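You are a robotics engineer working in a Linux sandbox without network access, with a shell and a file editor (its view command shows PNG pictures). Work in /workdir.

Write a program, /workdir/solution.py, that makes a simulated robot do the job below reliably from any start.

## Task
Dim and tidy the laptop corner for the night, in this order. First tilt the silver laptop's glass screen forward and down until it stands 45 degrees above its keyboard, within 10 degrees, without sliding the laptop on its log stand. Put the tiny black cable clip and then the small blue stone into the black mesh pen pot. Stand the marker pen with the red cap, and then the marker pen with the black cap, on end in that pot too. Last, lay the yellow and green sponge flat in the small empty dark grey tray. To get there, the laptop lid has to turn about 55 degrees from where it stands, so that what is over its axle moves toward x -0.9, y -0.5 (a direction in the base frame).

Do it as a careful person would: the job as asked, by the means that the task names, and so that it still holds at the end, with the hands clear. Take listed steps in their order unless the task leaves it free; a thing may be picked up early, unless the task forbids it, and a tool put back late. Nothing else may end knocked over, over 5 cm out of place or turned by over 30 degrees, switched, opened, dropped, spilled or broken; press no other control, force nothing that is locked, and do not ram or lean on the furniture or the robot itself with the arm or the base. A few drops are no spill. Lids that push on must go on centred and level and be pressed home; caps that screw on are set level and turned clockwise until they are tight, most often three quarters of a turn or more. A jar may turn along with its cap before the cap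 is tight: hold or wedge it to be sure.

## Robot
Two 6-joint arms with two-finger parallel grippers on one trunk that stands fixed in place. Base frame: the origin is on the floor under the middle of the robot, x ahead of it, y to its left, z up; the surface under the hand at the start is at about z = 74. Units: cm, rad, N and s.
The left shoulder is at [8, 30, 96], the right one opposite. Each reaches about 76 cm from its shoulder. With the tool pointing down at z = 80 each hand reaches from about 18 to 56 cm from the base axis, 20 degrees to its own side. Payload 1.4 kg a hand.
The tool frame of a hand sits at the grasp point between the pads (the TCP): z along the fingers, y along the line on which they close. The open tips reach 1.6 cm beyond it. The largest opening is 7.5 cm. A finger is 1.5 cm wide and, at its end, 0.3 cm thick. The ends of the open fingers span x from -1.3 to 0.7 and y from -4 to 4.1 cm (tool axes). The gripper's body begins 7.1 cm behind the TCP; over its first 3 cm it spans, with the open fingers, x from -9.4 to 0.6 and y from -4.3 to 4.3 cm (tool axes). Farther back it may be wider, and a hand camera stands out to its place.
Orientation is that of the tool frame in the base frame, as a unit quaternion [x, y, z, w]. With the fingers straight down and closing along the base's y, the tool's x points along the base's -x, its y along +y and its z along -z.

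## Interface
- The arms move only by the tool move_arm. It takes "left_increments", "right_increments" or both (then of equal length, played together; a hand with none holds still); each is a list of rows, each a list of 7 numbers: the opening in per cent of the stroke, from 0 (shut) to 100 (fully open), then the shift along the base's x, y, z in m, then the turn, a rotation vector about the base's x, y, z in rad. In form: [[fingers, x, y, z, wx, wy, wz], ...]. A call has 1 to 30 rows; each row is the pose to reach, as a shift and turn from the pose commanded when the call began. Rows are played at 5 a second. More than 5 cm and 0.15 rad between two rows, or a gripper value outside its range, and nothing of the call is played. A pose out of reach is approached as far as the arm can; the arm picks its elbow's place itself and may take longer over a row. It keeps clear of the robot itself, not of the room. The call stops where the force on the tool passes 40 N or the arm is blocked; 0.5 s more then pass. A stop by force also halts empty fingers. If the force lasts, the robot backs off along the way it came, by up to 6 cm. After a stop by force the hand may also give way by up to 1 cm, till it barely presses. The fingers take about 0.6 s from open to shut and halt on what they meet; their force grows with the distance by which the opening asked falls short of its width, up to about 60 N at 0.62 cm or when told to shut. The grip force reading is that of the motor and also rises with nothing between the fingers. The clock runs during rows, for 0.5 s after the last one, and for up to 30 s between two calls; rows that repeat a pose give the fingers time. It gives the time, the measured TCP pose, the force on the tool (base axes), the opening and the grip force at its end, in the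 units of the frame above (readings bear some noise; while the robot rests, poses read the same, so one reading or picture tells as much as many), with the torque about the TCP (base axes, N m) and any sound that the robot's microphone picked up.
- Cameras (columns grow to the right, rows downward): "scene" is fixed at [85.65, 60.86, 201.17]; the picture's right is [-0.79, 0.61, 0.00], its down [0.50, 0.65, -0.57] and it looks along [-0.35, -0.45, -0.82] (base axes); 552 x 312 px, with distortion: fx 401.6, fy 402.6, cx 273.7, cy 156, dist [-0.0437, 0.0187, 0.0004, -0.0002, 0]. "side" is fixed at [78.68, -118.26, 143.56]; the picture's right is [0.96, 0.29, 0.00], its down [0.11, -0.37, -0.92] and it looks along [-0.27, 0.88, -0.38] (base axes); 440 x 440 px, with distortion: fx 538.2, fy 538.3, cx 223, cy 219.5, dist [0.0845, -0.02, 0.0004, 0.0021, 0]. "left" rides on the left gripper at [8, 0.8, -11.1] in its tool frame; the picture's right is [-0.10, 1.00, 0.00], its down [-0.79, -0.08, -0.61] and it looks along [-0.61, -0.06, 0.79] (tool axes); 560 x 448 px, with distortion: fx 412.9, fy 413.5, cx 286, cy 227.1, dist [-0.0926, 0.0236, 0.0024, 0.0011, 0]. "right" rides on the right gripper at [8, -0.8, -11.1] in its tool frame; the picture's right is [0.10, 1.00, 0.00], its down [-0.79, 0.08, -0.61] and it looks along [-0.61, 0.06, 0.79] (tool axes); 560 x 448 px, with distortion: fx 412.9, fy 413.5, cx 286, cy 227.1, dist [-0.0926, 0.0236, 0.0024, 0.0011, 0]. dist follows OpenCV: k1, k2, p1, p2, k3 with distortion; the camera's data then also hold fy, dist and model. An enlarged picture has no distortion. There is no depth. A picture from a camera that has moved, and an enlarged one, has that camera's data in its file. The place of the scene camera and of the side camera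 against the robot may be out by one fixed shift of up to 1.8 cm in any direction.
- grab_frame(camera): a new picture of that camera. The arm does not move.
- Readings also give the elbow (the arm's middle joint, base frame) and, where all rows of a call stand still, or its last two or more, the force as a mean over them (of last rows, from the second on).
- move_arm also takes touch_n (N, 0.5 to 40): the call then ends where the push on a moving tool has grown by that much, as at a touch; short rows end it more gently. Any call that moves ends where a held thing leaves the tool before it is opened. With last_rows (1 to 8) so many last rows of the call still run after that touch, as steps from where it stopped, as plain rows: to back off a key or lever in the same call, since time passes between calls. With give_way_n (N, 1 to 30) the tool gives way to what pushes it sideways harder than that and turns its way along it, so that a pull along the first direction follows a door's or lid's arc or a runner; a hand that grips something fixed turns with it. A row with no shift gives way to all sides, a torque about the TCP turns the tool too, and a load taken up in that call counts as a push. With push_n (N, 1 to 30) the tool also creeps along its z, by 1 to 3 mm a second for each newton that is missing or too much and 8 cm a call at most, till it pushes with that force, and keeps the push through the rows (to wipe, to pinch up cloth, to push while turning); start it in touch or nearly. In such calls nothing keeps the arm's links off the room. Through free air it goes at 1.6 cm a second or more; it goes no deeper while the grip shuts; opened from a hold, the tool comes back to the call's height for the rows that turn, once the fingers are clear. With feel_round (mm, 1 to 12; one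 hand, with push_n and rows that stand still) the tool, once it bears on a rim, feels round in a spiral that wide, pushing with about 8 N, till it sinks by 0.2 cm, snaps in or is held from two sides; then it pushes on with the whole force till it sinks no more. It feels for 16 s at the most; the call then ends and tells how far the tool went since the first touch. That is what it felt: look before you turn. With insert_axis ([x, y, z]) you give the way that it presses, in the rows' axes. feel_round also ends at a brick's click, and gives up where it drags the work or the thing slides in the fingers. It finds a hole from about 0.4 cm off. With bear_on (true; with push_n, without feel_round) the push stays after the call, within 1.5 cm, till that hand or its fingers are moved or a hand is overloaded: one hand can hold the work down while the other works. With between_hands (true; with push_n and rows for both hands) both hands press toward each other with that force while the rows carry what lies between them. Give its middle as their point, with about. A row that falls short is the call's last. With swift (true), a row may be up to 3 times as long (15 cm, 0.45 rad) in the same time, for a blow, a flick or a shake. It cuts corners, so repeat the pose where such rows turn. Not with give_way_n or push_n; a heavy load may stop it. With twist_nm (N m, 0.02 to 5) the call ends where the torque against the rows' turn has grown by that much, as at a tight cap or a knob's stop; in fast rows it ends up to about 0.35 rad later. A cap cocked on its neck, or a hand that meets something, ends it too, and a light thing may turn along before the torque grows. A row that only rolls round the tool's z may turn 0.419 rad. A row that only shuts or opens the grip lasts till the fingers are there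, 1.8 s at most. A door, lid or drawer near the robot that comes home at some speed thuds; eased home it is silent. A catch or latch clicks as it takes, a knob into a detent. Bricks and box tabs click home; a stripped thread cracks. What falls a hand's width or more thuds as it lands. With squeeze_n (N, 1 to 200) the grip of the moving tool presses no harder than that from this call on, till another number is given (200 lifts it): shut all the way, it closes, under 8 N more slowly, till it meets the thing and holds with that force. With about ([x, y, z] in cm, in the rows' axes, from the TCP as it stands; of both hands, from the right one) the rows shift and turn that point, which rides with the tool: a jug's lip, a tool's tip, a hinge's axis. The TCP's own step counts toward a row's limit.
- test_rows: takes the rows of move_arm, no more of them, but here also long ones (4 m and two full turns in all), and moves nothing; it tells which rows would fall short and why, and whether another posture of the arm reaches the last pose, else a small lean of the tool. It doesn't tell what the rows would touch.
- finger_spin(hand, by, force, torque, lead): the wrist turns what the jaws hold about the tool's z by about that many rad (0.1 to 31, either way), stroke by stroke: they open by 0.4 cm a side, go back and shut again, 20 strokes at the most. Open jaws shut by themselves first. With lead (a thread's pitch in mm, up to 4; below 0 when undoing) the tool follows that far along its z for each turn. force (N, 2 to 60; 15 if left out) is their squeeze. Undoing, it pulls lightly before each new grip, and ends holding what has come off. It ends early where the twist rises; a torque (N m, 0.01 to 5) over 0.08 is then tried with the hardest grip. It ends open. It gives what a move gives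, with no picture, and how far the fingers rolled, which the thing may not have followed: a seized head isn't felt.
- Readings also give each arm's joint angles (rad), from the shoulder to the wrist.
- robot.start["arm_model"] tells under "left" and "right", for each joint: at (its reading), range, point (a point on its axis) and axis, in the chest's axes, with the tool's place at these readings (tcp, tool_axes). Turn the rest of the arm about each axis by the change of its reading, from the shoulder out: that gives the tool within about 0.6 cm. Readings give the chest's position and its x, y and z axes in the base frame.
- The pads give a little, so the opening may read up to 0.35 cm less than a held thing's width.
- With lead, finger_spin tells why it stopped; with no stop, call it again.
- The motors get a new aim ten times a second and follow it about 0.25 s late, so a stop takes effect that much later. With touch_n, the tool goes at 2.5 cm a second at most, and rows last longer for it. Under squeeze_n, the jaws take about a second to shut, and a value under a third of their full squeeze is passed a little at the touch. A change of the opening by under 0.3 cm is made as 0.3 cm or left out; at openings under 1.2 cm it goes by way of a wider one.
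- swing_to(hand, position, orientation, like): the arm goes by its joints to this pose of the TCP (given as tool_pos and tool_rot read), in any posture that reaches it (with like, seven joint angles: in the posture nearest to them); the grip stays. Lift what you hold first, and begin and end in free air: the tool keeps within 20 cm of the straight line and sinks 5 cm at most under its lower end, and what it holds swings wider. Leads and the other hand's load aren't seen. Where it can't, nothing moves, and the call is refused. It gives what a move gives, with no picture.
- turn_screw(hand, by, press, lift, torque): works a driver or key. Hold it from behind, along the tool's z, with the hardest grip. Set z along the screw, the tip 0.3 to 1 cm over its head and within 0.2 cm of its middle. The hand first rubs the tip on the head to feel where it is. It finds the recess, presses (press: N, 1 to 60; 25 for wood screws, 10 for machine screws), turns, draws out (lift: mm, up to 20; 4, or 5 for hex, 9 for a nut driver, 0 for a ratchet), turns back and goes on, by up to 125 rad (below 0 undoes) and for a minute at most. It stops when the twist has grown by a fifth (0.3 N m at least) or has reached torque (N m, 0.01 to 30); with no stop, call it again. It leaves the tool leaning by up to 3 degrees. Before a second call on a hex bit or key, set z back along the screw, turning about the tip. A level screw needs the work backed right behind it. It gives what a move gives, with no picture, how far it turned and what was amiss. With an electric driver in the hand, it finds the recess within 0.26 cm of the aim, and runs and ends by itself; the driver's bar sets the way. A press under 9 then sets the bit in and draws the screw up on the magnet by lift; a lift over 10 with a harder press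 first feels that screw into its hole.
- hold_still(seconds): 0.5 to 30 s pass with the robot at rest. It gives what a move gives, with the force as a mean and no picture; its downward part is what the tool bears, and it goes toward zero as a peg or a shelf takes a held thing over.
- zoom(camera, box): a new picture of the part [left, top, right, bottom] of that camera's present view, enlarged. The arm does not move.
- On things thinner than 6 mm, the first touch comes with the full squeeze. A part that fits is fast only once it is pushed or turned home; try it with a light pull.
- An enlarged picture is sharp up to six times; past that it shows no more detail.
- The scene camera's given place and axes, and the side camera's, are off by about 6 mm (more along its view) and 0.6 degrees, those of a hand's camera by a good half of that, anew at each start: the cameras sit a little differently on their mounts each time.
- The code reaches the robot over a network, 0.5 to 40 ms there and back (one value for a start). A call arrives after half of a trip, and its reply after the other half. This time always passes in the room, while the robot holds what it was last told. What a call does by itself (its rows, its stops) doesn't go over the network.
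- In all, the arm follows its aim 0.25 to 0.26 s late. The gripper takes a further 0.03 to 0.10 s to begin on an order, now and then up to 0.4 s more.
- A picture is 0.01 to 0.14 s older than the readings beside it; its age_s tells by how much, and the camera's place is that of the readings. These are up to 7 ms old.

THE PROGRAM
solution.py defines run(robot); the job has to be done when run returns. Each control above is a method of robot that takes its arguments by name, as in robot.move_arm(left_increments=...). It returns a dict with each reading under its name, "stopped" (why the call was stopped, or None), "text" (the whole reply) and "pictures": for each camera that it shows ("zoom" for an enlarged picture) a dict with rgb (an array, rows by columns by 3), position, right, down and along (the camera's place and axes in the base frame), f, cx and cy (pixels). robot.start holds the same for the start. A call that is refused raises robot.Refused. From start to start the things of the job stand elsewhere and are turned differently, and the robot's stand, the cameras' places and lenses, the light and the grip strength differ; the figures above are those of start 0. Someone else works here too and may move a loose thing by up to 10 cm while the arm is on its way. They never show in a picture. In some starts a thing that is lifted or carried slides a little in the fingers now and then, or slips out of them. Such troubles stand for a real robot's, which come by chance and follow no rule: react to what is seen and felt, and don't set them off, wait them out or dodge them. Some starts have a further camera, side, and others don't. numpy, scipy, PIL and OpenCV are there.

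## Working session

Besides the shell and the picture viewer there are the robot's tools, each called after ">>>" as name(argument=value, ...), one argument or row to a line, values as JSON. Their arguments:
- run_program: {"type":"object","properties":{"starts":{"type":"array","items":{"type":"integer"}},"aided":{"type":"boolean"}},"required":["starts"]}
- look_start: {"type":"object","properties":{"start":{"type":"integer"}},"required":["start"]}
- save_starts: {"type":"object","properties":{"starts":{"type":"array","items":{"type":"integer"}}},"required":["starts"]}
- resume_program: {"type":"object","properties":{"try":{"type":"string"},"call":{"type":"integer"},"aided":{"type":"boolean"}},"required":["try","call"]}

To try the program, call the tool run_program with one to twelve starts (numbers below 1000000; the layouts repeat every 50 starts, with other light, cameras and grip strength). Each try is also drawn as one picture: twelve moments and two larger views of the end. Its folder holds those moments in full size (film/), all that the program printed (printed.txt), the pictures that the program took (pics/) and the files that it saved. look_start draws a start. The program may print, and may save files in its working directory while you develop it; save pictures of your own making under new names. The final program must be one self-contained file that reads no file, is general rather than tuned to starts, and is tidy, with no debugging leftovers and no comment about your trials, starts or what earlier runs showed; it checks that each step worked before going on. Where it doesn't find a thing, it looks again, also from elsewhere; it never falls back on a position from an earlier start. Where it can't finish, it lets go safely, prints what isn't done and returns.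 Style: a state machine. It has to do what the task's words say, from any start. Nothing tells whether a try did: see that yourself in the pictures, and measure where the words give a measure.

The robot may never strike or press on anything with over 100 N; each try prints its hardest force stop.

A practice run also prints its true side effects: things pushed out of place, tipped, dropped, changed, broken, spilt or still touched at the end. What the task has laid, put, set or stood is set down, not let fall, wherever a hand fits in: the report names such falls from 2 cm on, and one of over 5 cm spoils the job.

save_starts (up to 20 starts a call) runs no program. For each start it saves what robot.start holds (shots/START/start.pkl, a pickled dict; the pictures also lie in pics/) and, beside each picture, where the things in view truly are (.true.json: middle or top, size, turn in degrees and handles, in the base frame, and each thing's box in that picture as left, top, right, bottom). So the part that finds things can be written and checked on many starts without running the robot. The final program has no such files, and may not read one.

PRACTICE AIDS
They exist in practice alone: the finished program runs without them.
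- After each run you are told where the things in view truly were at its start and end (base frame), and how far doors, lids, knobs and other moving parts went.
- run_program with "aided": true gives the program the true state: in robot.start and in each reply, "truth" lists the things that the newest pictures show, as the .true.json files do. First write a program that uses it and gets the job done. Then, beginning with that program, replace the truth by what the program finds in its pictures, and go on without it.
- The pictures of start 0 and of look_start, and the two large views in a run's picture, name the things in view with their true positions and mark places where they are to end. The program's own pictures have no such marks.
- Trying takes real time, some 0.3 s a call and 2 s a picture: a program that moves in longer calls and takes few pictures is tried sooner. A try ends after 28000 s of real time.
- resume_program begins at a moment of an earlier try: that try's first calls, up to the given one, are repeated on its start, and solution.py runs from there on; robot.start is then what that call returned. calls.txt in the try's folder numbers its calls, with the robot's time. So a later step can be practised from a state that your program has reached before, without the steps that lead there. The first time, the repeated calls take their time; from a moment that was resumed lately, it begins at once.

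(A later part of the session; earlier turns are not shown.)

```bash
cd /workdir; cat src/p4_scene.py; tail -60 runs/036_start1/trace.txt | cut -c1-220
```

```text
# ------------------------------------------------------------------------------------ scene

SURE = 0.55                          # the match from which a thing counts as seen
NEARBY = np.array([1.0, 1.0, 0.1, 0.3, 1e-3])
FLOOR_STEPS = np.linalg.norm(FLOOR_SPOTS[:, None] - FLOOR_SPOTS, axis=2)
# Dropped into the pot, the stone and the clip mostly come to rest some way from its middle.
FLOOR_HABITS = -np.array([[0.8], [1.8]]) * (np.linalg.norm(FLOOR_SPOTS, axis=1) - [[1.4], [2.0]]) ** 2


class Scene:
    """What all the pictures tell together: where the things are and how the arms err."""

    def __init__(self, arms):
        self.arms = arms
        self.views = []
        self.things = {}
        self.odds = 0 * FLOOR_HABITS     # what the pictures tell of where the stone and the clip lie in the pot ...
        self.lying = {}                  # ... and their likeliest places, from its middle
        self.standing = {}               # points along the markers in the pot, from its middle
        self.blocked = []                # spots at which a marker did not reach the pot's floor
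        self.failures = []               # tool poses in which something went wrong
        self.bare = np.zeros(MAP_X.shape, bool)       # the cells of the map in which the desk has been seen
        self.clutter = np.full(MAP_X.shape, 99.0, np.float32)

    def attach(self, thing, view, sighting):
        """Counts the edges round a sighting in one picture as those of this thing."""
        view.outlines[thing] = view.outline(sighting, 3)

    def adjust(self, scales=(6, 3, 2), arms=None):
        """Fits the arms' errors, each picture's joint play and all things to all edges that these arms have seen."""
        arms = arms or self.arms
        views = [view for view in self.views if view.outlines and view.arm in arms]
        things = list(dict.fromkeys(thing for view in views for thing in view.outlines))
        sizes = [ARM_ERRORS] * len(arms) + [6] * len(views) + [5] * len(things)
        slots = dict(zip([*arms, *views, *things], np.split(np.arange(sum(sizes)), np.cumsum(sizes))))
        stiffness = np.concatenate([np.ones(sum(sizes) - 5 * len(things))] + [t.leeway ** -2.0 for t in things])
        for scale in scales:
            strain = np.concatenate([arm.errors for arm in arms] + [view.play for view in views]
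                                    + [thing.state - thing.expected for thing in things])
            matrix, pull = np.diag(stiffness), stiffness * strain
            for view in views:
                for thing, outline in view.outlines.items():
                    errors, by_state, by_camera = view.misfit(outline, thing)
                    rows = np.c_[by_camera @ view.motion, by_state]
                    slot = np.r_[slots[view.arm], slots[view], slots[thing]]
                    weighted = rows.T * weights(errors, scale)
                    matrix[np.ix_(slot, slot)] += weighted @ rows
                    pull[slot] += weighted @ errors
            step = -np.linalg.solve(matrix, pull)
            for arm in arms:
                arm.calibrate(arm.errors + step[slots[arm]])
            for thing in things:
                thing.state += step[slots[thing]]
            for view in views:
                view.play += step[slots[view]]
            for view in self.views:
                view.camera = view.locate(np.r_[view.arm.errors, view.play])

    def survey(self, views):
        """Calibrates an arm on the plainest things in its pictures, then finds all things in them."""
        find_fingertips(views)
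        self.views += views
        for kind in (SPONGE, TRAY, POT, RED_MARKER, STONE):
            finds = [(view, sighting) for view in views
                     for quality, sighting in search(kind, [view], most=2) if quality > SURE]
            groups = [[(view, other) for view, other in finds if sighting.resembles(other)] for _, sighting in finds]
            group = max(groups, key=len, default=[])
            if len(group) > 1:
                thing = group[0][1].copy()
                for view, sighting in group:
                    sighting.state[3] = thing.state[3] + wrapped(sighting.state[3] - thing.state[3], kind.period)
                    self.attach(thing, view, sighting)
        self.adjust((200, 60, 20, 8, 4, 2, 2))
        for view in views:
            view.outlines.clear()
        self.map_clutter(views)
        for kind in DESK_KINDS:
            self.find(kind, views)
        self.adjust()
        self.map_clutter(views)

    def renew(self, kinds, views):
        """Finds these things anew, wherever they are now; returns those that the pictures do not show.
        The black marker is found before the clip, which its cap resembles."""
        sought = [kind for kind in DESK_KINDS if kind in kinds or kind is BLACK_MARKER and CLIP in kinds]
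        earlier = {kind: self.things.pop(kind) for kind in sought if kind in self.things}
        self.map_clutter(views)
        near = {kind: earlier.get(kind) for kind in (POT, TRAY)}
        missing = {kind for kind in sought if self.find(kind, views, near.get(kind)) is None} & kinds
        self.things = {**earlier, **self.things}
        self.adjust()
        self.map_clutter(views)
        return missing

    def observe(self, view, wanted=None):
        """Adds a picture; returns the wanted thing as it shows it, if that is about where it was."""
        self.views.append(view)
        sightings = {kind: self.confirm(kind, view, kind in (wanted, POT)) for kind in DESK_KINDS}
        self.adjust((4, 2))
        return sightings.get(wanted)

    def find(self, kind, views, near=None):
        """Searches these pictures for a thing, if asked only near where it was, and takes note of what it finds."""
        others = [thing for other, thing in self.things.items() if other not in (kind, LID)]
        for quality, thing in search(kind, views):
            taken = any(other.covers(thing.state[:3], 0.3) for other in others)
            if quality > SURE and self.lies_free(thing) and not taken and thing.distance(near or thing) < 14:
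                self.things[kind] = thing
                for view in views:
                    self.confirm(kind, view)
                return thing
        return None

    def lies_free(self, thing):
        """Whether there is bare desk round a thing, as there is not round a key or a knot that looks like it."""
        length, width, _ = thing.kind.size
        around = np.vstack([slab(length + 2 * gap, width + 2 * gap, width / 2 + gap, 0, 0, steps=7) for gap in (1.2, 2.2)])
        return np.mean(self.from_clutter(apply(thing.pose, around)) > 0) > 0.4

    def confirm(self, kind, view, follow=False):
        """The thing as this picture shows it, if it shows it where it was; to follow it, also a little way off."""
        thing = self.things.get(kind)
        if thing is None or view.sees(thing) < (0.25 if follow else 0.6):
            return None
        sighting = thing.copy()
        seen = fit(sighting, [view], NEARBY) > SURE * (0.6 if kind in MARKERS and follow else 0.9)
        if seen and (follow or sighting.distance(thing) < 1.0):
            if sighting.distance(thing) > 1.0:
                thing = self.things[kind] = sighting.copy()
            if thing.cue is None:
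                self.attach(thing, view, sighting)
        if kind is POT and (seen or view.sees(thing) < 0.6):
            view.hide(apply(thing.pose, kind.points))
        return sighting if seen else None

    def look_into(self, pot, views, feet):
        """Takes from these pictures where the pot is, how the markers with these feet stand in it and where the
        stone and the clip lie. Returns which of them show in it."""
        self.things[POT] = pot
        odds = np.array([floor_odds(view, pot) for view in views])
        self.odds += odds.sum(axis=0) * [[STONE not in self.things], [1]]
        stone, clip = self.odds + FLOOR_HABITS
        pairs = stone[:, None] + clip - 3 * ramp(FLOOR_STEPS, 2.6, 1.6)
        self.lying = dict(zip((STONE, CLIP), FLOOR_SPOTS[list(np.unravel_index(pairs.argmax(), pairs.shape)), :2]))
        plainest = (odds.mean(axis=0) + FLOOR_HABITS / 3).max(axis=1)
        print("lying", *self.lying.values(), plainest, end=" ")
        shown = {kind for kind, odds in zip((STONE, CLIP), plainest) if odds > 1.2}
        for marker, foot in feet.items():
            before = self.standing.get(marker, np.linspace(0, 2 * MARKER_END * UP, 18))
            quality, points = search_standing(marker, foot, views, pot, before)
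            print("standing", marker.name[16:19], round(quality, 2), points[[0, -1]].ravel())
            if quality > 0.45:
                self.standing[marker] = points
                shown.add(marker)
                for view in views:
                    view.hide((pot.state[:3] + points[:, None] + disc(0.6, 0, 0)).reshape(-1, 3))
        return shown

    def stir(self):
        """Allows for the things on the pot's floor having been pushed about."""
        odds = self.odds - self.odds.max(axis=1, keepdims=True)
        self.odds = (odds[:, None] - 0.3 * FLOOR_STEPS ** 2).max(axis=2)

    def align(self, view):
        """Calibrates an arm so that this picture shows the pot where the other arm has found it."""
        pot = self.things[POT].copy()
        sightings = [Thing(POT, pot.state + [0, 0, lift, 0, 0]) for lift in (0, -1.2, 1.2)]
        quality, sighting = max(((fit_rim(seed, [view], 4.0), seed) for seed in sightings), key=lambda find: find[0])
        print("align", round(quality, 2), sighting.state[:3] - pot.state[:3])
        if quality > 0.7 * SURE:
            pot.leeway = np.array([0.1, 0.1, 0.03, 1.0, 1e-3])
            self.views.append(view)
            self.attach(pot, view, sighting)
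            self.adjust((100, 30, 10, 4, 2), [view.arm])
            self.views.pop()

    def find_lid(self, view):
        """The lid as this picture shows it, or None."""
        quality, sighting = search_lid(view)
        if quality < SURE:
            return None
        self.views.append(view)
        self.attach(self.things.setdefault(LID, sighting.copy()), view, sighting)
        view.reset()
        self.adjust((100, 30, 10, 4, 2))
        return sighting

    def measure_lid(self, view):
        """The lid's angle in this picture, or None."""
        seeds = [Thing(LID, np.r_[self.things[LID].state[:4], angle]) for angle in np.arange(15, 115, 5) * DEG]
        fits = [refine(seed, [view], (14, 7, 4), np.array([0.7, 0.7, 0.7, 0.03, 0.1])) for seed in seeds]
        lid = max(fits, key=lambda fit: match(fit, [view]))
        if match(lid, [view]) < SURE:
            return None
        self.things[LID].state[4] = lid.state[4]
        return lid.state[4]

    def map_clutter(self, views):
        """Finds, for each cell, how far it is from anything that is neither bare desk nor a known thing."""
        values, shown = from_above(views, "desk", DESK)
        known = np.zeros(MAP_X.shape, np.uint8)
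        for kind, thing in self.things.items():
            if kind is not LID:
                corners = apply(thing.pose, slab(*kind.size[:2], 0.5, 0, 0))[:, :2]
                cv2.fillConvexPoly(known, hull(cells_at(corners)).astype(np.int32), 1)
        self.bare |= ((values * shown).max(axis=0) > 0.5) | (cv2.dilate(known, round_brush(7)) > 0)
        bare = cv2.morphologyEx(self.bare.astype(np.uint8), cv2.MORPH_CLOSE, round_brush(3))
        _, labels = cv2.connectedComponents(cv2.morphologyEx(bare, cv2.MORPH_OPEN, round_brush(4)))
        desk = labels == np.bincount(labels.ravel(), labels.ravel() > 0).argmax()
        front = MAP_X[0, np.argmax(desk.sum(axis=0) > 20 / CELL)]
        free = (desk | (MAP_X < front + 1)).astype(np.uint8)
        self.clutter = CELL * (cv2.distanceTransform(free, cv2.DIST_L2, 3)
                               - cv2.distanceTransform(1 - free, cv2.DIST_L2, 3))

    def from_clutter(self, points):
        """How far these points are from clutter, as seen from above; below 0 within it."""
        return sample(self.clutter, np.clip(cells_at(points), 0, np.array(MAP_X.shape[::-1]) - 1))

[0 t0] survey [17 t27] find_lid [26 t72] tilt_lid [33 t72] check_lid The screen stands at 44 degrees.
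Done: tilt the laptop's screen to 45 degrees.
[35 t116] approach [39 t126] grasp [44 t139] aim [46 t143] put_in [54 t161] check_pot lying [ 1. -1.] [-2.    0.75] [-1.    1.82] Done: put the cable clip into the pot.
[58 t170] approach [62 t180] grasp Setback in GRASP: the fingers did not get round the blue stone
[66 t187] recover [67 t190] approach [71 t202] grasp [76 t213] aim [78 t222] put_in [86 t241] check_pot lying [ 1.   -0.25] [-1.75  0.5 ] [2.74 1.64] Done: put the blue stone into the pot.
[90 t249] approach [94 t261] grasp [100 t274] aim lying [ 0.75 -0.5 ] [-2.   0.5] [2.92 1.44] [104 t281] offer align 0.9 [ 1.55 -2.29 -1.2 ]
pot 0.85 [-0.11  0.26  0.  ] held 0.88 [ 0.43  0.18  0.13 -0.    0.01]
[108 t291] stand short 0.28 spot [0.72 2.7  0.4 ] lean [0.29 1.08 9.4 ] score 5.5
ends [ 0.33  1.12  0.64  0.71  2.69 13.98]
[121 t325] check_pot lying [ 0.75 -0.75] [-2.   -0.25] [1.57 2.39] standing red 0.62 [ 0.02  0.87  0.79  0.68  3.12 13.21]
Done: stand the marker with the red cap in the pot.
[125 t343] approach [129 t359] grasp [134 t370] aim lying [ 1.   -1.25] [-2.  0.] [3.22 2.1 ] standing red 0.76 [ 0.31  1.06  0.79  0.57  3.05 13.27]
[138 t380] offer align 0.74 [ 0.64 -1.55  0.  ]
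pot 0.71 [ 0.21 -0.21  0.  ] held 0.82 [ 0.11  0.37 -0.02 -0.01  0.01]
[141 t387] stand short 0.31 spot [-1.4  -2.42  0.4 ] lean [-0.03 -0.05  9.4 ] score 3.1
ends [-0.95 -1.81  0.53 -1.08 -1.88 13.97]
[154 t420] check_pot lying [ 1. -1.] [-2.  0.] [0.53 1.33] standing red 0.59 [ 0.02  0.87  0.79  0.68  3.12 13.21]
standing bla 0.51 [-1.48 -2.2   0.8  -0.81 -2.2  13.42]
Done: stand the marker with the black cap in the pot.
[158 t436] approach [162 t449] grasp [167 t460] aim [169 t464] lay laid 0.52 [ 0.42  0.25  3.28  1.83 -0.07] laid 0.45 [-0.38  0.58  0.86  1.88  0.03] [179 t482] check_tray laid 0.2 [-0.39 -0.42 -1.08  1.65 -0.1 ] laid 0
[183 t490] recover [183 t490] search Setback in SEARCH: not to be found: sponge
[211 t549] recover [211 t549] search Setback in SEARCH: not to be found: sponge
[239 t609] finish Not done: lay the sponge in the tray.
```

```bash
cd /workdir; cat src/p3_vision.py
```

```text
# ----------------------------------------------------------------------------------- things

@dataclass(frozen=True, eq=False)
class Part:
    """A convex part of a thing."""
    points: np.ndarray
    colour: str                      # the map that shows its inside ...
    cue: str = "light"               # ... and the one that rises across its outline
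    say: float = 1.0                 # its weight in the thing's match


@dataclass(frozen=True, eq=False)
class Kind:
    """What a thing looks like, in its own axes; its plainest part comes first."""
    name: str
    parts: tuple
    size: tuple
    yaws: int = 1                    # how many directions are tried in a search ...
    period: float = np.pi            # ... over this angle, after which it looks the same

    @property
    def points(self):
        return np.vstack([part.points for part in self.parts])


MARKER_AXIS, MARKER_END, MARKER_RADIUS = 0.9, 6.72, 0.95
POT_RADIUS, POT_WALL, POT_FLOOR, POT_RIM, POT_HEIGHT = 4.05, 0.22, 0.4, 9.15, 9.8
TRAY_FLOOR, TRAY_INSIDE = 0.3, (12.0, 7.6)
LID_LENGTH, LID_WIDTH, HINGE_HEIGHT = 22.2, 33.0, 84.7
SCREEN_BOTTOM, SCREEN_TOP, SCREEN_WIDTH = 2.0, 21.6, 32.1
PAGE_BOTTOM, PAGE_TOP = 2.6, 19.9                         # the white page on the screen
BARREL = rod(-6.03, 1.92, 0.84, MARKER_AXIS)


def marker_kind(name, colour):
    """A marker lies along x with its cap ahead; a plug of the cap's colour ends its white barrel."""
    parts = (Part(rod(1.95, 6.66, MARKER_RADIUS, MARKER_AXIS), colour, "blue light"),
             Part(rod(-MARKER_END, -6.03, 0.8, MARKER_AXIS), colour, "blue light", say=0.3),
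             Part(BARREL, "white", "tone", say=0.7))
    return Kind(name, parts, (13.5, 1.9, 1.85), yaws=48, period=2 * np.pi)


CLIP = Kind("cable clip", (Part(slab(2.1, 1.5, 0.3, 0.2, 1.05, x=0.05), "black"),
                           Part(slab(0.45, 1.36, 0.2, 1.05, 2.1, x=0.8), "black", say=0.5)),
            (2.2, 1.6, 2.3), yaws=12, period=2 * np.pi)
PEBBLE = np.r_[slab(3.3, 2.6, 1.25, 0.5, 1.6), slab(2.7, 2.0, 0.95, 0.05, 2.2)]
STONE = Kind("blue stone", (Part(PEBBLE, "blue", "red light"),), (3.4, 2.8, 2.4), yaws=6)
RED_MARKER = marker_kind("marker with the red cap", "red")
BLACK_MARKER = marker_kind("marker with the black cap", "black")
MARKERS = (RED_MARKER, BLACK_MARKER)
SPONGE = Kind("sponge", (Part(slab(9.5, 6.5, 0.8, 0.1, 3.0), "sponge", "blue light"),), (9.5, 6.5, 3.2), yaws=12)
# The sponge in the tray, by its green pad or else by its bulk. Here x runs across it, so a side on the rim raises x.
LAID_SPONGES = [Kind("sponge", (Part(slab(6.5, 9.5, 0.8, bottom, 3.1), colour, "not " + colour),), (6.5, 9.5, 3.2))
                for bottom, colour in ((2.55, "green"), (0.1, "sponge"))]
TRAY = Kind("tray", (Part(slab(12.9, 8.4, 0.75, 0.1, 1.4), "grey"),), (12.9, 8.4, 1.5), yaws=18)
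POT = Kind("pen pot", (Part(disc(POT_RADIUS, 0.0, 0.9), "mesh"), Part(disc(POT_RADIUS, POT_RIM, POT_HEIGHT), "mesh")),
           (8.1, 8.1, POT_HEIGHT))
# The lid's axes: x from the hinge to the top edge, y along the hinge, z out of its back.
SCREEN = np.array(list(product((SCREEN_BOTTOM, SCREEN_TOP), (-SCREEN_WIDTH / 2, SCREEN_WIDTH / 2), (0.0,))))
LID = Kind("laptop lid", (Part(SCREEN, "glow", "gloom"),), (LID_LENGTH, LID_WIDTH, 0.5))
DESK_KINDS = (POT, SPONGE, TRAY, RED_MARKER, BLACK_MARKER, STONE, CLIP)

# How far the five numbers of a thing's state may be from where they were first thought to be.
ON_DESK = np.array([30.0, 30.0, 0.03, 1.0, 1e-3])
ON_STAND = np.array([30.0, 30.0, 0.3, 1.0, 1.0])


def thing_pose(state):
    """A thing's pose from its x, y, z, its yaw and the angle by which its x axis is raised."""
    return shift(*state[:3]) @ turn(z=state[3]) @ turn(y=-state[4])


@dataclass(eq=False)
class Thing:
    """A thing at one place. When it has moved, a new Thing takes over."""
    kind: Kind
    state: np.ndarray
    cue: str = None                  # what shows its outline where it does not lie on the bare desk

    def __post_init__(self):
        self.state = np.array(self.state, float)
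        self.leeway = ON_STAND if self.kind is LID else ON_DESK
        self.expected = np.r_[self.state[:2], HINGE_HEIGHT if self.kind is LID else DESK, self.state[3:]]

    @property
    def pose(self):
        return thing_pose(self.state)

    @property
    def motion(self):
        """How it shifts and turns with each number of its state (6 x 5)."""
        motion = np.eye(6, 5)
        motion[3:, 3:] = np.c_[UP, toward(self.state[3] - np.pi / 2)]
        return motion

    def copy(self):
        return replace(self)

    def distance(self, other):
        return np.linalg.norm(self.state[:2] - other.state[:2])

    def resembles(self, other):
        """Whether this may be the other, seen by a camera whose place is only roughly known."""
        turned = wrapped(self.state[3] - other.state[3], self.kind.period)
        return self.distance(other) < 6 and (abs(turned) < 0.4 or self.kind is STONE)

    def covers(self, point, margin):
        return np.all(np.abs(apply(invert(self.pose), point)[:2]) < np.array(self.kind.size[:2]) / 2 + margin)


@dataclass
class Outline:
    """Points of a thing, in its axes, with the edges that a picture shows for them."""
    points: np.ndarray
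    normals: np.ndarray
    pixels: np.ndarray
    parts: np.ndarray                # the part that each point belongs to
    tried: np.ndarray                # for each part, how many points were in view
    shown: float                     # the share of the whole outline that is in view


# --------------------------------------------------------------------------------- pictures

CELL = 0.3
MAP_X, MAP_Y = np.meshgrid(12 + CELL * np.arange(216), -66 + CELL * np.arange(270))
EDGE_NOISE = 2.0


def cells_at(points):
    return (points[:, :2] - [MAP_X[0, 0], MAP_Y[0, 0]]) / CELL


def ramp(values, low, high):
    return np.clip((np.float32(values) - low) / (high - low), 0, 1)


def sample(image, pixels, outside=0):
    """The image's values at these pixels (an array of any shape that ends in column, row)."""
    flat = np.clip(pixels.reshape(len(pixels), -1, 2), -9, 9999).astype(np.float32)
    values = cv2.remap(image, flat[..., 0], flat[..., 1], cv2.INTER_LINEAR, borderValue=outside)
    return values.reshape(pixels.shape[:-1] + image.shape[2:])


def slope(image):
    smooth = cv2.GaussianBlur(image, (0, 0), 1.2)
    return np.dstack([cv2.Sobel(smooth, -1, *order) / 8 for order in ((1, 0), (0, 1))])


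def hull(pixels):
    return cv2.convexHull(np.clip(pixels, -5000, 5000).astype(np.float32))


def round_brush(radius):
    return cv2.getStructuringElement(cv2.MORPH_ELLIPSE, (2 * radius + 1,) * 2)


def project(lens, camera, points):
    local = apply(invert(camera), points)
    return local[..., :2] / np.maximum(local[..., 2:], 1.0) * lens.diagonal()[:2] + lens[:2, 2]


def along_hull(points, pixels):
    """Evenly spread points on the outline of a convex part, and the outline's normals there."""
    start = cv2.convexHull(pixels.astype(np.float32), returnPoints=False)[:, 0]
    end = np.roll(start, -1)
    sides = pixels[end] - pixels[start]
    lengths = np.linalg.norm(sides, axis=1) + 1e-6
    way = np.r_[0, np.cumsum(lengths)]
    count = int(np.clip(way[-1] / 6, 14, 100))
    spots = (np.arange(count) + 0.5) * way[-1] / count
    side = np.searchsorted(way, spots) - 1
    share = ((spots - way[side]) / lengths[side])[:, None]
    normals = sides[side, ::-1] * [1, -1] / lengths[side, None]
    return points[start[side]] * (1 - share) + points[end[side]] * share, normals


def silhouette(arm, camera, parts, margin):
    """The pixels that these convex parts cover, with a margin."""
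    mask = np.zeros(arm.picture_size, np.uint8)
    for part in parts:
        cv2.fillConvexPoly(mask, hull(project(arm.lens, camera, part)).astype(np.int32), 1)
    return cv2.dilate(mask, round_brush(margin)).astype(np.float32)


def hand_parts(width):
    """The fingers and the gripper's body as convex parts in tool axes."""
    fingers = [[(x, side * (width / 2 + y), z) for z, edge, thick in pair
                for x in (edge, FINGER_EDGE) for y in (0, thick)]
               for side in (-1, 1) for pair in zip(FINGER, FINGER[1:])]
    return [*fingers, list(product((-9.7, FINGER_EDGE), (-6, 6), (-5.9, -8)))]


def hand_mask(arm, width, load=()):
    """The pixels that the hand and its load (convex parts in tool axes) may hide."""
    mask = silhouette(arm, arm.camera_mount(), (*hand_parts(width), *load), int(6 + 30 * arm.mount_leeway))
    mask[:3] = mask[-3:] = mask[:, :3] = mask[:, -3:] = 1
    return mask


class View:
    """A picture of a hand's camera, with its colours taken relative to the desk's."""

    def __init__(self, arm, picture, load=()):
        self.arm, self.joints, self.width, self.load = arm, arm.joints, arm.width, load
        self.play = np.zeros(6)
        self.outlines = {}
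        self.maps = {}
        self.reset()
        rgb = cv2.undistort(picture["rgb"], arm.lens, np.array(picture.get("dist", np.zeros(5)), float))
        self.rgb = cv2.GaussianBlur(rgb, (0, 0), 1.0)
        self.desk_colour = arm.desk_colour = self.find_desk_colour()

    def reset(self):
        """Takes the camera's place and the hidden pixels from the arm's present calibration."""
        values = np.r_[self.arm.errors, self.play]
        self.camera, self.motion = self.locate(values), derivative(self.locate, values)
        self.hidden = hand_mask(self.arm, self.width, self.load)

    def locate(self, values):
        errors, play = values[:ARM_ERRORS], values[ARM_ERRORS:]
        return self.arm.tool(self.joints, play, errors) @ self.arm.camera_mount(errors)

    def hide(self, points):
        self.hidden = np.maximum(self.hidden, silhouette(self.arm, self.camera, [points], 5))

    def project(self, points):
        return project(self.arm.lens, self.camera, points)

    def rays(self, pixels):
        return np.c_[pixels, np.ones(len(pixels))] @ np.linalg.inv(self.arm.lens).T @ self.camera[:3, :3].T

    def find_desk_colour(self):
        rows, columns = 4 * np.array(np.nonzero(self.hidden[::4, ::4] == 0))
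        rays = self.rays(np.c_[columns, rows])
        spots = self.camera[:3, 3] + rays * (DESK - self.camera[2, 3]) / np.minimum(rays[:, 2:], -0.01)
        on_desk = (spots[:, 0] > 18) & (spots[:, 0] < 64) & (np.abs(spots[:, 1] + 25) < 32)
        if on_desk.sum() < 1500:
            return self.arm.desk_colour
        colours = self.rgb[rows[on_desk], columns[on_desk]].astype(float)
        brightness = colours[:, 2]
        return np.median(colours[brightness >= 0.8 * np.percentile(brightness, 80)], axis=0) + 1

    def map(self, name):
        """For each pixel, from 0 to 1, how well it has the named colour or quality."""
        if name not in self.maps:
            red, green, blue = cv2.split((self.rgb / self.desk_colour + 0.02).astype(np.float32))
            neutral = ramp(green / blue, 1.45, 1.25) * ramp(red / green, 1.6, 1.35)
            recipes = {
                "light": lambda: (red + green + blue) / 3,
                "red light": lambda: red,
                "blue light": lambda: blue,
                "gloom": lambda: ramp(self.rgb[..., 2], 150, 0),
                "glow": lambda: ramp(self.rgb.min(axis=2), 170, 220),
                "tone": lambda: np.log(self.rgb.astype(np.float32) + 12),
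                "slope": lambda: slope(np.log(red + green + blue + 0.1)),
                "red": lambda: ramp(red / green, 1.4, 1.9) * ramp(green / blue, 1.6, 1.3) * ramp(red, .2, .35),
                "green": lambda: ramp(green / red, 1.1, 1.35) * ramp(green / blue, 0.95, 1.1),
                "not green": lambda: 1 - self.map("green"),
                "yellow": lambda: ramp(green / blue, 1.25, 1.45) * ramp(red / green, 1.55, 1.35) * ramp(blue, .6, .45),
                "sponge": lambda: np.maximum(self.map("green"), self.map("yellow")),
                "not sponge": lambda: 1 - self.map("sponge"),
                "white": lambda: ramp(blue, .4, .6),
                "blueness": lambda: np.log(cv2.blur(blue, (5, 5)) / cv2.blur(red, (5, 5))),
                "grey": lambda: ramp(np.maximum(red, green), .68, .5) * neutral,
                "black": lambda: ramp(np.maximum(red, green), .55, .35) * neutral,
                "mesh": lambda: ramp(cv2.blur(green, (7, 7)), .8, .6),
                "blue": lambda: ramp(green, .65, .45) * ramp(blue / red, 1.0, 1.25),
                "desk": lambda: ramp(blue, .42, .58) * ramp(blue, 1.5, 1.3) * ramp(red / blue, 1.6, 1.35),
            }
            self.maps[name] = recipes[name]()
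        return self.maps[name]

    def outline(self, thing, reach):
        """Looks for an edge within `reach` pixels of each of many points round a thing."""
        pose, parts = thing.pose, thing.kind.parts
        projected = [self.project(apply(pose, part.points)) for part in parts]
        hulls = [hull(pixels) for pixels in projected]
        depths = [np.linalg.norm(apply(pose, part.points.mean(axis=0)) - self.camera[:3, 3]) for part in parts]
        pieces, tried, total = [], np.zeros(len(parts)), 0
        for index, part in enumerate(parts):
            points, normals = along_hull(part.points, projected[index])
            pixels = self.project(apply(pose, points))
            covers = [cover for other, cover, depth in zip(parts, hulls, depths)
                      if other is not part and (other.colour == part.colour or depth < depths[index])]
            bare = np.array([all(cv2.pointPolygonTest(cover, pixel, True) < 1.5 for cover in covers)
                             for pixel in pixels.tolist()])
            offsets, found, in_view = self.edges(thing.cue or part.cue, pixels, normals, reach)
            found, in_view = found & bare, in_view & bare
            pieces.append((points[found], normals[found], (pixels + offsets[:, None] * normals)[found],
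                           np.full(found.sum(), index)))
            tried[index], total = in_view.sum(), total + bare.sum()
        return Outline(*map(np.concatenate, zip(*pieces)), tried, tried.sum() / max(total, 1))

    def edges(self, cue, pixels, normals, reach):
        """Along each normal: where the cue rises most, whether that is an edge, whether in view."""
        across = np.arange(-reach - 3, reach + 3.1, 0.5)
        along = np.arange(-2, 3)[:, None] * (normals[:, ::-1] * [1, -1])[:, None, None]
        grid = pixels[:, None, None] + across[:, None, None] * normals[:, None, None] + along
        profile = sample(self.map(cue), grid).mean(axis=2)
        hidden = sample(self.hidden, grid, outside=1).max(axis=2) > 0
        middle, each = len(across) // 2, np.arange(len(pixels))
        shown = ~hidden[:, middle - 6:middle + 7].any(axis=1)
        inner, outer, across = profile[:, :-8], profile[:, 8:], across[4:-4]
        if cue == "tone":
            rise = np.linalg.norm(outer - inner, axis=2)
        else:
            rise = (outer - inner) * (inner < 0.55) / (profile.max(axis=1, keepdims=True) + 0.1)
< truncated lines 308-339 >
...      rise = (sample(self.map("slope"), at) * normals).sum(axis=3).reshape(arcs).mean(axis=3)
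        band = sample(self.map("light"), at.mean(axis=1)).reshape(len(offsets), -1, 5)
        plain = ramp(band.max(axis=2), 0.8, 0.5) * ramp(band.std(axis=2), 0.08, 0.03)
        return (np.tanh(np.abs(rise) / 0.04).prod(axis=1) * plain * shown).sum(axis=1), shown.sum(axis=1)

    def colours(self, thing):
        """How well points inside a thing's plainest part, where they are in view, have its colour."""
        part = thing.kind.parts[0]
        pixels = self.project(apply(thing.pose, part.points))
        inner = pixels.mean(axis=0) + np.array([.2, .45, .7])[:, None, None] * (pixels - pixels.mean(axis=0))
        return sample(self.map(part.colour), inner)[sample(self.hidden, inner, outside=1) == 0]

    def spill(self, thing):
        """How well points just outside a thing, where they are in view, have its colour."""
        points = apply(thing.pose, thing.kind.points)
        edge, normals = along_hull(points, self.project(points))
        scale = self.arm.lens[0, 0] / np.linalg.norm(thing.state[:3] - self.camera[:3, 3])
        around = self.project(edge) + 0.7 * scale * normals
        return sample(self.map(thing.kind.parts[0].colour), around)[sample(self.hidden, around, outside=1) == 0]

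    def sees(self, thing):
        """The share of a thing's corners that lie in the clear part of the picture."""
        corners = apply(thing.pose, thing.kind.points)
        return np.mean(sample(self.hidden, self.project(corners), outside=1) == 0)


def weights(errors, scale):
    """Weights that give little say to edges which lie far off."""
    return 1 / (1 + (errors / scale) ** 2) / EDGE_NOISE ** 2


def refine(thing, views, reaches, leeway):
    """Moves a thing, within a leeway round where it is, till its outline fits these pictures."""
    start = thing.state.copy()
    for reach in reaches:
        outlines = [view.outline(thing, reach) for view in views]
        for _ in range(3):
            matrix, pull = np.diag(leeway ** -2.0), (thing.state - start) / leeway ** 2
            for view, outline in zip(views, outlines):
                errors, rows, _ = view.misfit(outline, thing)
                weighted = rows.T * weights(errors, max(reach / 3, 1))
                matrix, pull = matrix + weighted @ rows, pull + weighted @ errors
            thing.state -= np.linalg.solve(matrix, pull)
    return thing


def edge_match(thing, views):
    """From 0 to 1, how well these pictures bear out a thing's edges."""
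    count = len(thing.kind.parts)
    support, tried, shown = np.zeros(count), np.zeros(count), 0.0
    for view in views:
        outline = view.outline(thing, 4)
        scale = view.arm.lens[0, 0] / np.linalg.norm(thing.state[:3] - view.camera[:3, 3])
        near = np.exp(-(view.misfit(outline, thing)[0] / max(0.15 * scale, 2.2)) ** 4)
        support += np.bincount(outline.parts, near, count)
        tried += outline.tried
        shown += outline.shown
    say = np.minimum(tried, 8) * [part.say for part in thing.kind.parts]
    return (support / np.maximum(tried, 1)) @ say / max(say.sum(), 1) * min(1.0, shown + 0.45)


def match(thing, views):
    """From 0 to 1, how well these pictures bear out a thing's edges and colour."""
    colours = np.concatenate([view.colours(thing) for view in views])
    quality = edge_match(thing, views) * (min(1.0, colours.mean() / 0.6) if len(colours) >= 8 else 0.65)
    if thing.kind in (CLIP, STONE):
        quality *= 1 - np.clip(2.5 * np.concatenate([view.spill(thing) for view in views] + [[0.0]]).mean() - 0.1, 0, 1)
    return quality


def fit_rim(pot, views, span, lift=0.0):
    """Moves the pot, by up to `span` sideways and `lift` up or down, to where these pictures show its
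    rim best, and tells from 0 to 1 how well they show it there."""
    for step in (0.16, 0.05):
        level, upright = (step * np.arange(-round(limit / step), round(limit / step) + 1) for limit in (span, lift))
        offsets = np.array(list(product(level, level, upright)))
        bands, shown = np.sum([view.rim_bands(pot.state[:3], offsets) for view in views], axis=0)
        quality = bands / (0.8 * shown + 2)
        pot.state[:3] += offsets[quality.argmax()]
        span, lift = 0.2, min(lift, 0.15)
    return quality.max()


def fit(thing, views, leeway):
    """Moves a thing to where these pictures show it, near where it is, and tells how well they show it."""
    if thing.kind is POT:
        return fit_rim(thing, views, 1.8, min(2 * leeway[2], 0.8))
    return match(refine(thing, views, (12, 7, 4), leeway), views)


def from_above(views, colour, height):
    """For each view, a colour laid on a level plane in the cells of the desk's map, and where it shows."""
    cells = np.dstack([MAP_X, MAP_Y, np.full(MAP_X.shape, height)])
    pixels = [view.project(cells) for view in views]
    return (np.array([sample(view.map(colour), at) for view, at in zip(views, pixels)]),
            np.array([1 - sample(view.hidden, at, outside=1) for view, at in zip(views, pixels)]))


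def evidence(views, colour, height):
    """For each cell of the map, from -1 to 1, whether the views agree that it has this colour."""
    values, shown = from_above(views, colour, height)
    return ((2 * values - 1) * shown).sum(axis=0) / np.maximum(shown.sum(axis=0), 1)


@lru_cache(maxsize=None)
def footprint(kind, yaw):
    """The spectrum of a filter that gives 1 where a thing lies on the map with bare desk round it."""
    middle = np.array(MAP_X.shape[::-1]) // 2
    kernel = np.zeros(MAP_X.shape, np.float32)
    for part, weight in zip(kind.parts, (0.7, 0.3) if kind in MARKERS else (1.0,)):
        inside = np.zeros(kernel.shape, np.uint8)
        corners = hull(apply(turn(z=yaw), part.points)[:, :2] / CELL + middle)
        cv2.fillConvexPoly(inside, (corners * 16).astype(np.int32), 1, shift=4)
        distance = cv2.distanceTransform(1 - inside, cv2.DIST_L2, 3) * CELL
        around = (distance > 0.5) & (distance < 1.3)
        kernel += weight * (inside / inside.sum() - around / around.sum()) / 2
    return fft.rfft2(fft.ifftshift(kernel)).conj()


def search(kind, views, most=5):
    """The places on the desk where these pictures may show a thing, as (match, Thing), the best first."""
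    body = kind.parts[0]
    levels = (0.5, 4.5, 8.5) if kind is POT else (body.points[:, 2].mean(),)
    seen = fft.rfft2(np.min([evidence(views, body.colour, DESK + level) for level in levels], axis=0))
    yaws = np.arange(kind.yaws) * kind.period / kind.yaws
    scores = np.array([fft.irfft2(seen * footprint(kind, yaw)) for yaw in yaws])
    best, finds = scores.max(axis=0), []
    for _ in range(most):
        cell = np.unravel_index(best.argmax(), best.shape)
        if best[cell] < 0.3:
            break
        best[np.hypot(MAP_X - MAP_X[cell], MAP_Y - MAP_Y[cell]) < 0.6 * kind.size[1] + 1] = 0
        yaw = yaws[scores[:, cell[0], cell[1]].argmax()]
        seeds = [Thing(kind, (MAP_X[cell], MAP_Y[cell], DESK, yaw + extra, 0))
                 for extra in np.arange(0, kind.period - 0.1, np.pi / 2 if kind is CLIP else np.pi)]
        useful = sorted(views, key=lambda view: -view.sees(seeds[0]))[:5]
        leeway = np.array([1.0, 1.0, 0.6 if len(views) == 1 else 0.1, 0.4, 1e-3])
        options = [(fit(seed, useful, leeway), seed) for seed in seeds]
        finds.append(max(options, key=lambda option: option[0]))
    return sorted(finds, key=lambda find: -find[0])


def search_lid(view):
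    """The lid whose lit screen fits this picture best, and how well. The camera is turned to agree with it."""
    lit = ((view.map("glow") > 0.5) & (view.hidden == 0)).astype(np.uint8)
    border = cv2.dilate(view.hidden, round_brush(3))
    middle = np.array([PAGE_TOP + PAGE_BOTTOM, 0]) / 2
    half = np.array([PAGE_TOP - PAGE_BOTTOM, SCREEN_WIDTH]) / 2
    camera, finds = view.camera, [(0.0, None, view.camera)]

    def off_the_page(values, rays):
        back = invert(thing_pose(values))
        eye, slant = apply(back, camera[:3, 3]), rays @ (back @ turn(*values[5:]))[:3, :3].T
        depth = -eye[2] / slant[:, 2]
        beyond = (np.abs(eye[:2] + depth[:, None] * slant[:, :2] - middle) - half).max(axis=1)
        return np.r_[beyond * 50 / np.abs(depth), 3 * (values[2] - HINGE_HEIGHT), 4 * values[5:]]

    for contour in cv2.findContours(lit, cv2.RETR_EXTERNAL, cv2.CHAIN_APPROX_NONE)[0]:
        view.camera, area, pixels = camera, cv2.contourArea(contour), contour[::4, 0].astype(float)
        rays, ray = view.rays(pixels[sample(border, pixels) == 0]), view.rays(pixels.mean(axis=0)[None])[0]
        if area < 4000 or len(rays) < 30:
            continue
        centre = camera[:3, 3] + ray * view.arm.lens[0, 0] * np.sqrt(3 * half.prod() / area)
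        for angle, slant in product((50 * DEG, 100 * DEG), (-0.5, 0.0, 0.5)):
            yaw = np.arctan2(-ray[1], -ray[0]) + slant
            hinge = centre - middle[0] * np.cos(angle) * toward(yaw)
            values = least_squares(off_the_page, (*hinge[:2], HINGE_HEIGHT, yaw, angle, 0, 0), args=(rays,),
                                   loss="soft_l1", f_scale=0.3, max_nfev=40).x
            values[3:5] %= 2 * np.pi
            if 0.2 < values[4] < 2.3 and np.linalg.norm(values[5:]) < 0.25:
                view.camera = moved(camera, np.r_[0, 0, 0, values[5:], 0])
                lid = refine(Thing(LID, values[:5]), [view], (12, 7, 4), np.array([3, 3, 1.5, 0.2, 0.2]))
                finds.append((match(lid, [view]), lid, view.camera))
    quality, lid, view.camera = max(finds, key=lambda find: find[0])
    return quality, lid


FLOOR_SPOTS = np.array([(*spot, 0) for spot in product(np.arange(-3, 3.1, 0.25), repeat=2) if np.hypot(*spot) < 3])


def floor_odds(view, pot):
    """For the stone and for the clip, the log odds by this picture that it lies at each spot of the pot's floor.
    The stone is bluer than the floor and the clip darker; what is much lighter or redder stands before them."""
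    def around(image, height, radii):
        patch = np.vstack([ring(radius, 10, height) for radius in radii])
        return sample(image, view.project(pot.state[:3] + FLOOR_SPOTS[:, None] + patch)).mean(axis=1)

    floor = view.project(pot.state[:3] + FLOOR_SPOTS + UP)
    light, blue = (image - np.median(sample(image, floor))
                   for image in (np.log(cv2.blur(view.map("light"), (5, 5))), view.map("blueness")))
    clear = 1 - np.maximum(view.hidden, cv2.dilate(np.float32((light > 0.6) | (blue < -0.25)), round_brush(3)))
    floor = floor[sample(clear, floor) > 0.99]
    if len(floor) < 30:
        return np.zeros((2, len(FLOOR_SPOTS)))
    bluer = np.tanh((blue - np.percentile(sample(blue, floor), 35)) / 0.2) - 0.35
    darker = np.tanh((np.median(sample(light, floor)) - light) / 0.3)
    darker *= silhouette(view.arm, view.camera, [pot.state[:3] + ring(3.4, 24, POT_FLOOR)], 0)
    return np.array([6 * around(clear * bluer, 1.7, (0.6, 1.1, 1.3)), 3 * around(clear * darker, 0.8, (0.4, 0.9, 1.0))])


def search_standing(kind, foot_end, views, pot, before):
    """How well these pictures show a marker that stands in the pot, and points along its axis from the pot's
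    middle. Of places that fit about as well, the one nearest to the points before is taken."""
    along = np.linspace(0.4, 2 * MARKER_END - 0.4, len(before))
    coloured = np.abs(foot_end * (MARKER_END - along) + 2) > 4

    def judge(lines):
        feet, axes = lines[:, :1], np.diff(lines, axis=1)
        points = feet + along[:, None] * axes / np.linalg.norm(axes, axis=2, keepdims=True)
        total, seen = 0, 0
        for view in views:
            across = np.cross(axes, pot.state[:3] + feet - view.camera[:3, 3])
            across /= np.linalg.norm(across, axis=2, keepdims=True)
            pixels = [view.project(pot.state[:3] + points + offset * across) for offset in (-0.55, 0.55, -1.2, 1.2)]
            inside = [np.where(coloured, sample(view.map(kind.parts[0].colour), at), sample(view.map("white"), at))
                      for at in pixels[:2]]
            tones = [sample(view.map("tone"), at) for at in pixels]
            steps = [np.tanh(np.linalg.norm(tones[side] - tones[side + 2], axis=2) / 0.5) for side in (0, 1)]
            shown = sample(view.hidden, pixels[0], outside=1) == 0
            total += (np.minimum(*inside) * (steps[0] + steps[1]) / 2 * shown).sum(axis=1)
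            seen += shown.sum(axis=1)
        quality = total / np.maximum(seen, 0.6 * len(along) * len(views))
        strayed = np.linalg.norm((points - before)[:, [0, -1]], axis=2)
        return np.argsort(strayed @ (0.04, 0.015) - quality), quality, points

    spots = [spot for spot in product(np.arange(-3, 3.1, 0.5), repeat=2) if np.hypot(*spot) < 3.1]
    coarse = np.array([[(*foot, POT_FLOOR + lift), (*rest, POT_HEIGHT)] for foot, rest, lift in product(spots, spots, (0, 2.2))])
    nudges = np.array(list(product(product((-0.2, 0, 0.2), (-0.2, 0, 0.2), (0,)), repeat=2)))
    order, quality, points = judge((coarse[judge(coarse)[0][:30], None] + nudges).reshape(-1, 2, 3))
    return quality[order[0]], points[order[0]]


def search_tray(views, tray):
    """The sponge in or over the tray, as one of LAID_SPONGES, or None."""
    for kind in LAID_SPONGES:
        seeds = [Thing(kind, (*apply(tray.pose, (x, y, TRAY_FLOOR + z)), tray.state[3] + np.pi / 2, 0))
                 for x, y, z in product((0, -1.5, 1.5), (0, -1, 1), (0, 2.5))]
        quality, sponge = max(((fit(seed, views, np.array([1, 1, 1, 0.2, 0.3])), seed) for seed in seeds),
                              key=lambda find: find[0])
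        print("laid", round(quality, 2), sponge.state - tray.state, end=" ")
        if quality > SURE:
            return sponge
    return None


def find_fingertips(views):
    """Corrects a camera's place on its hand by where these pictures show the open fingers' tips."""
    arm = views[0].arm
    brightest = np.sort([view.map("light") for view in views], axis=0)[-2]
    tips = np.array([(FINGER_EDGE, side * (views[0].width / 2 + 0.23), TIP) for side in (-1, 1)])
    seen = []
    for guess in project(arm.lens, arm.mount, tips).astype(int):
        left, top = guess - 50
        _, labels = cv2.connectedComponents((brightest[top:top + 100, left:left + 100] < 0.6).astype(np.uint8))
        rows, columns = np.nonzero(labels == np.bincount(labels[-1], labels[-1] > 0).argmax())
        if not 5 < rows.min() < 90 or columns[rows < rows.min() + 10].std() > 5:
            return
        seen.append((left + columns[rows < rows.min() + 3].mean(), top + rows.min() - 0.5))
    offset = least_squares(lambda by: (project(arm.lens, shift(*by) @ arm.mount, tips) - seen).ravel(),
                           np.zeros(3)).x
    if np.linalg.norm(offset) < 2:
        arm.mount, arm.mount_leeway = shift(*offset) @ arm.mount, 0.1
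        for view in views:
            view.reset()
```

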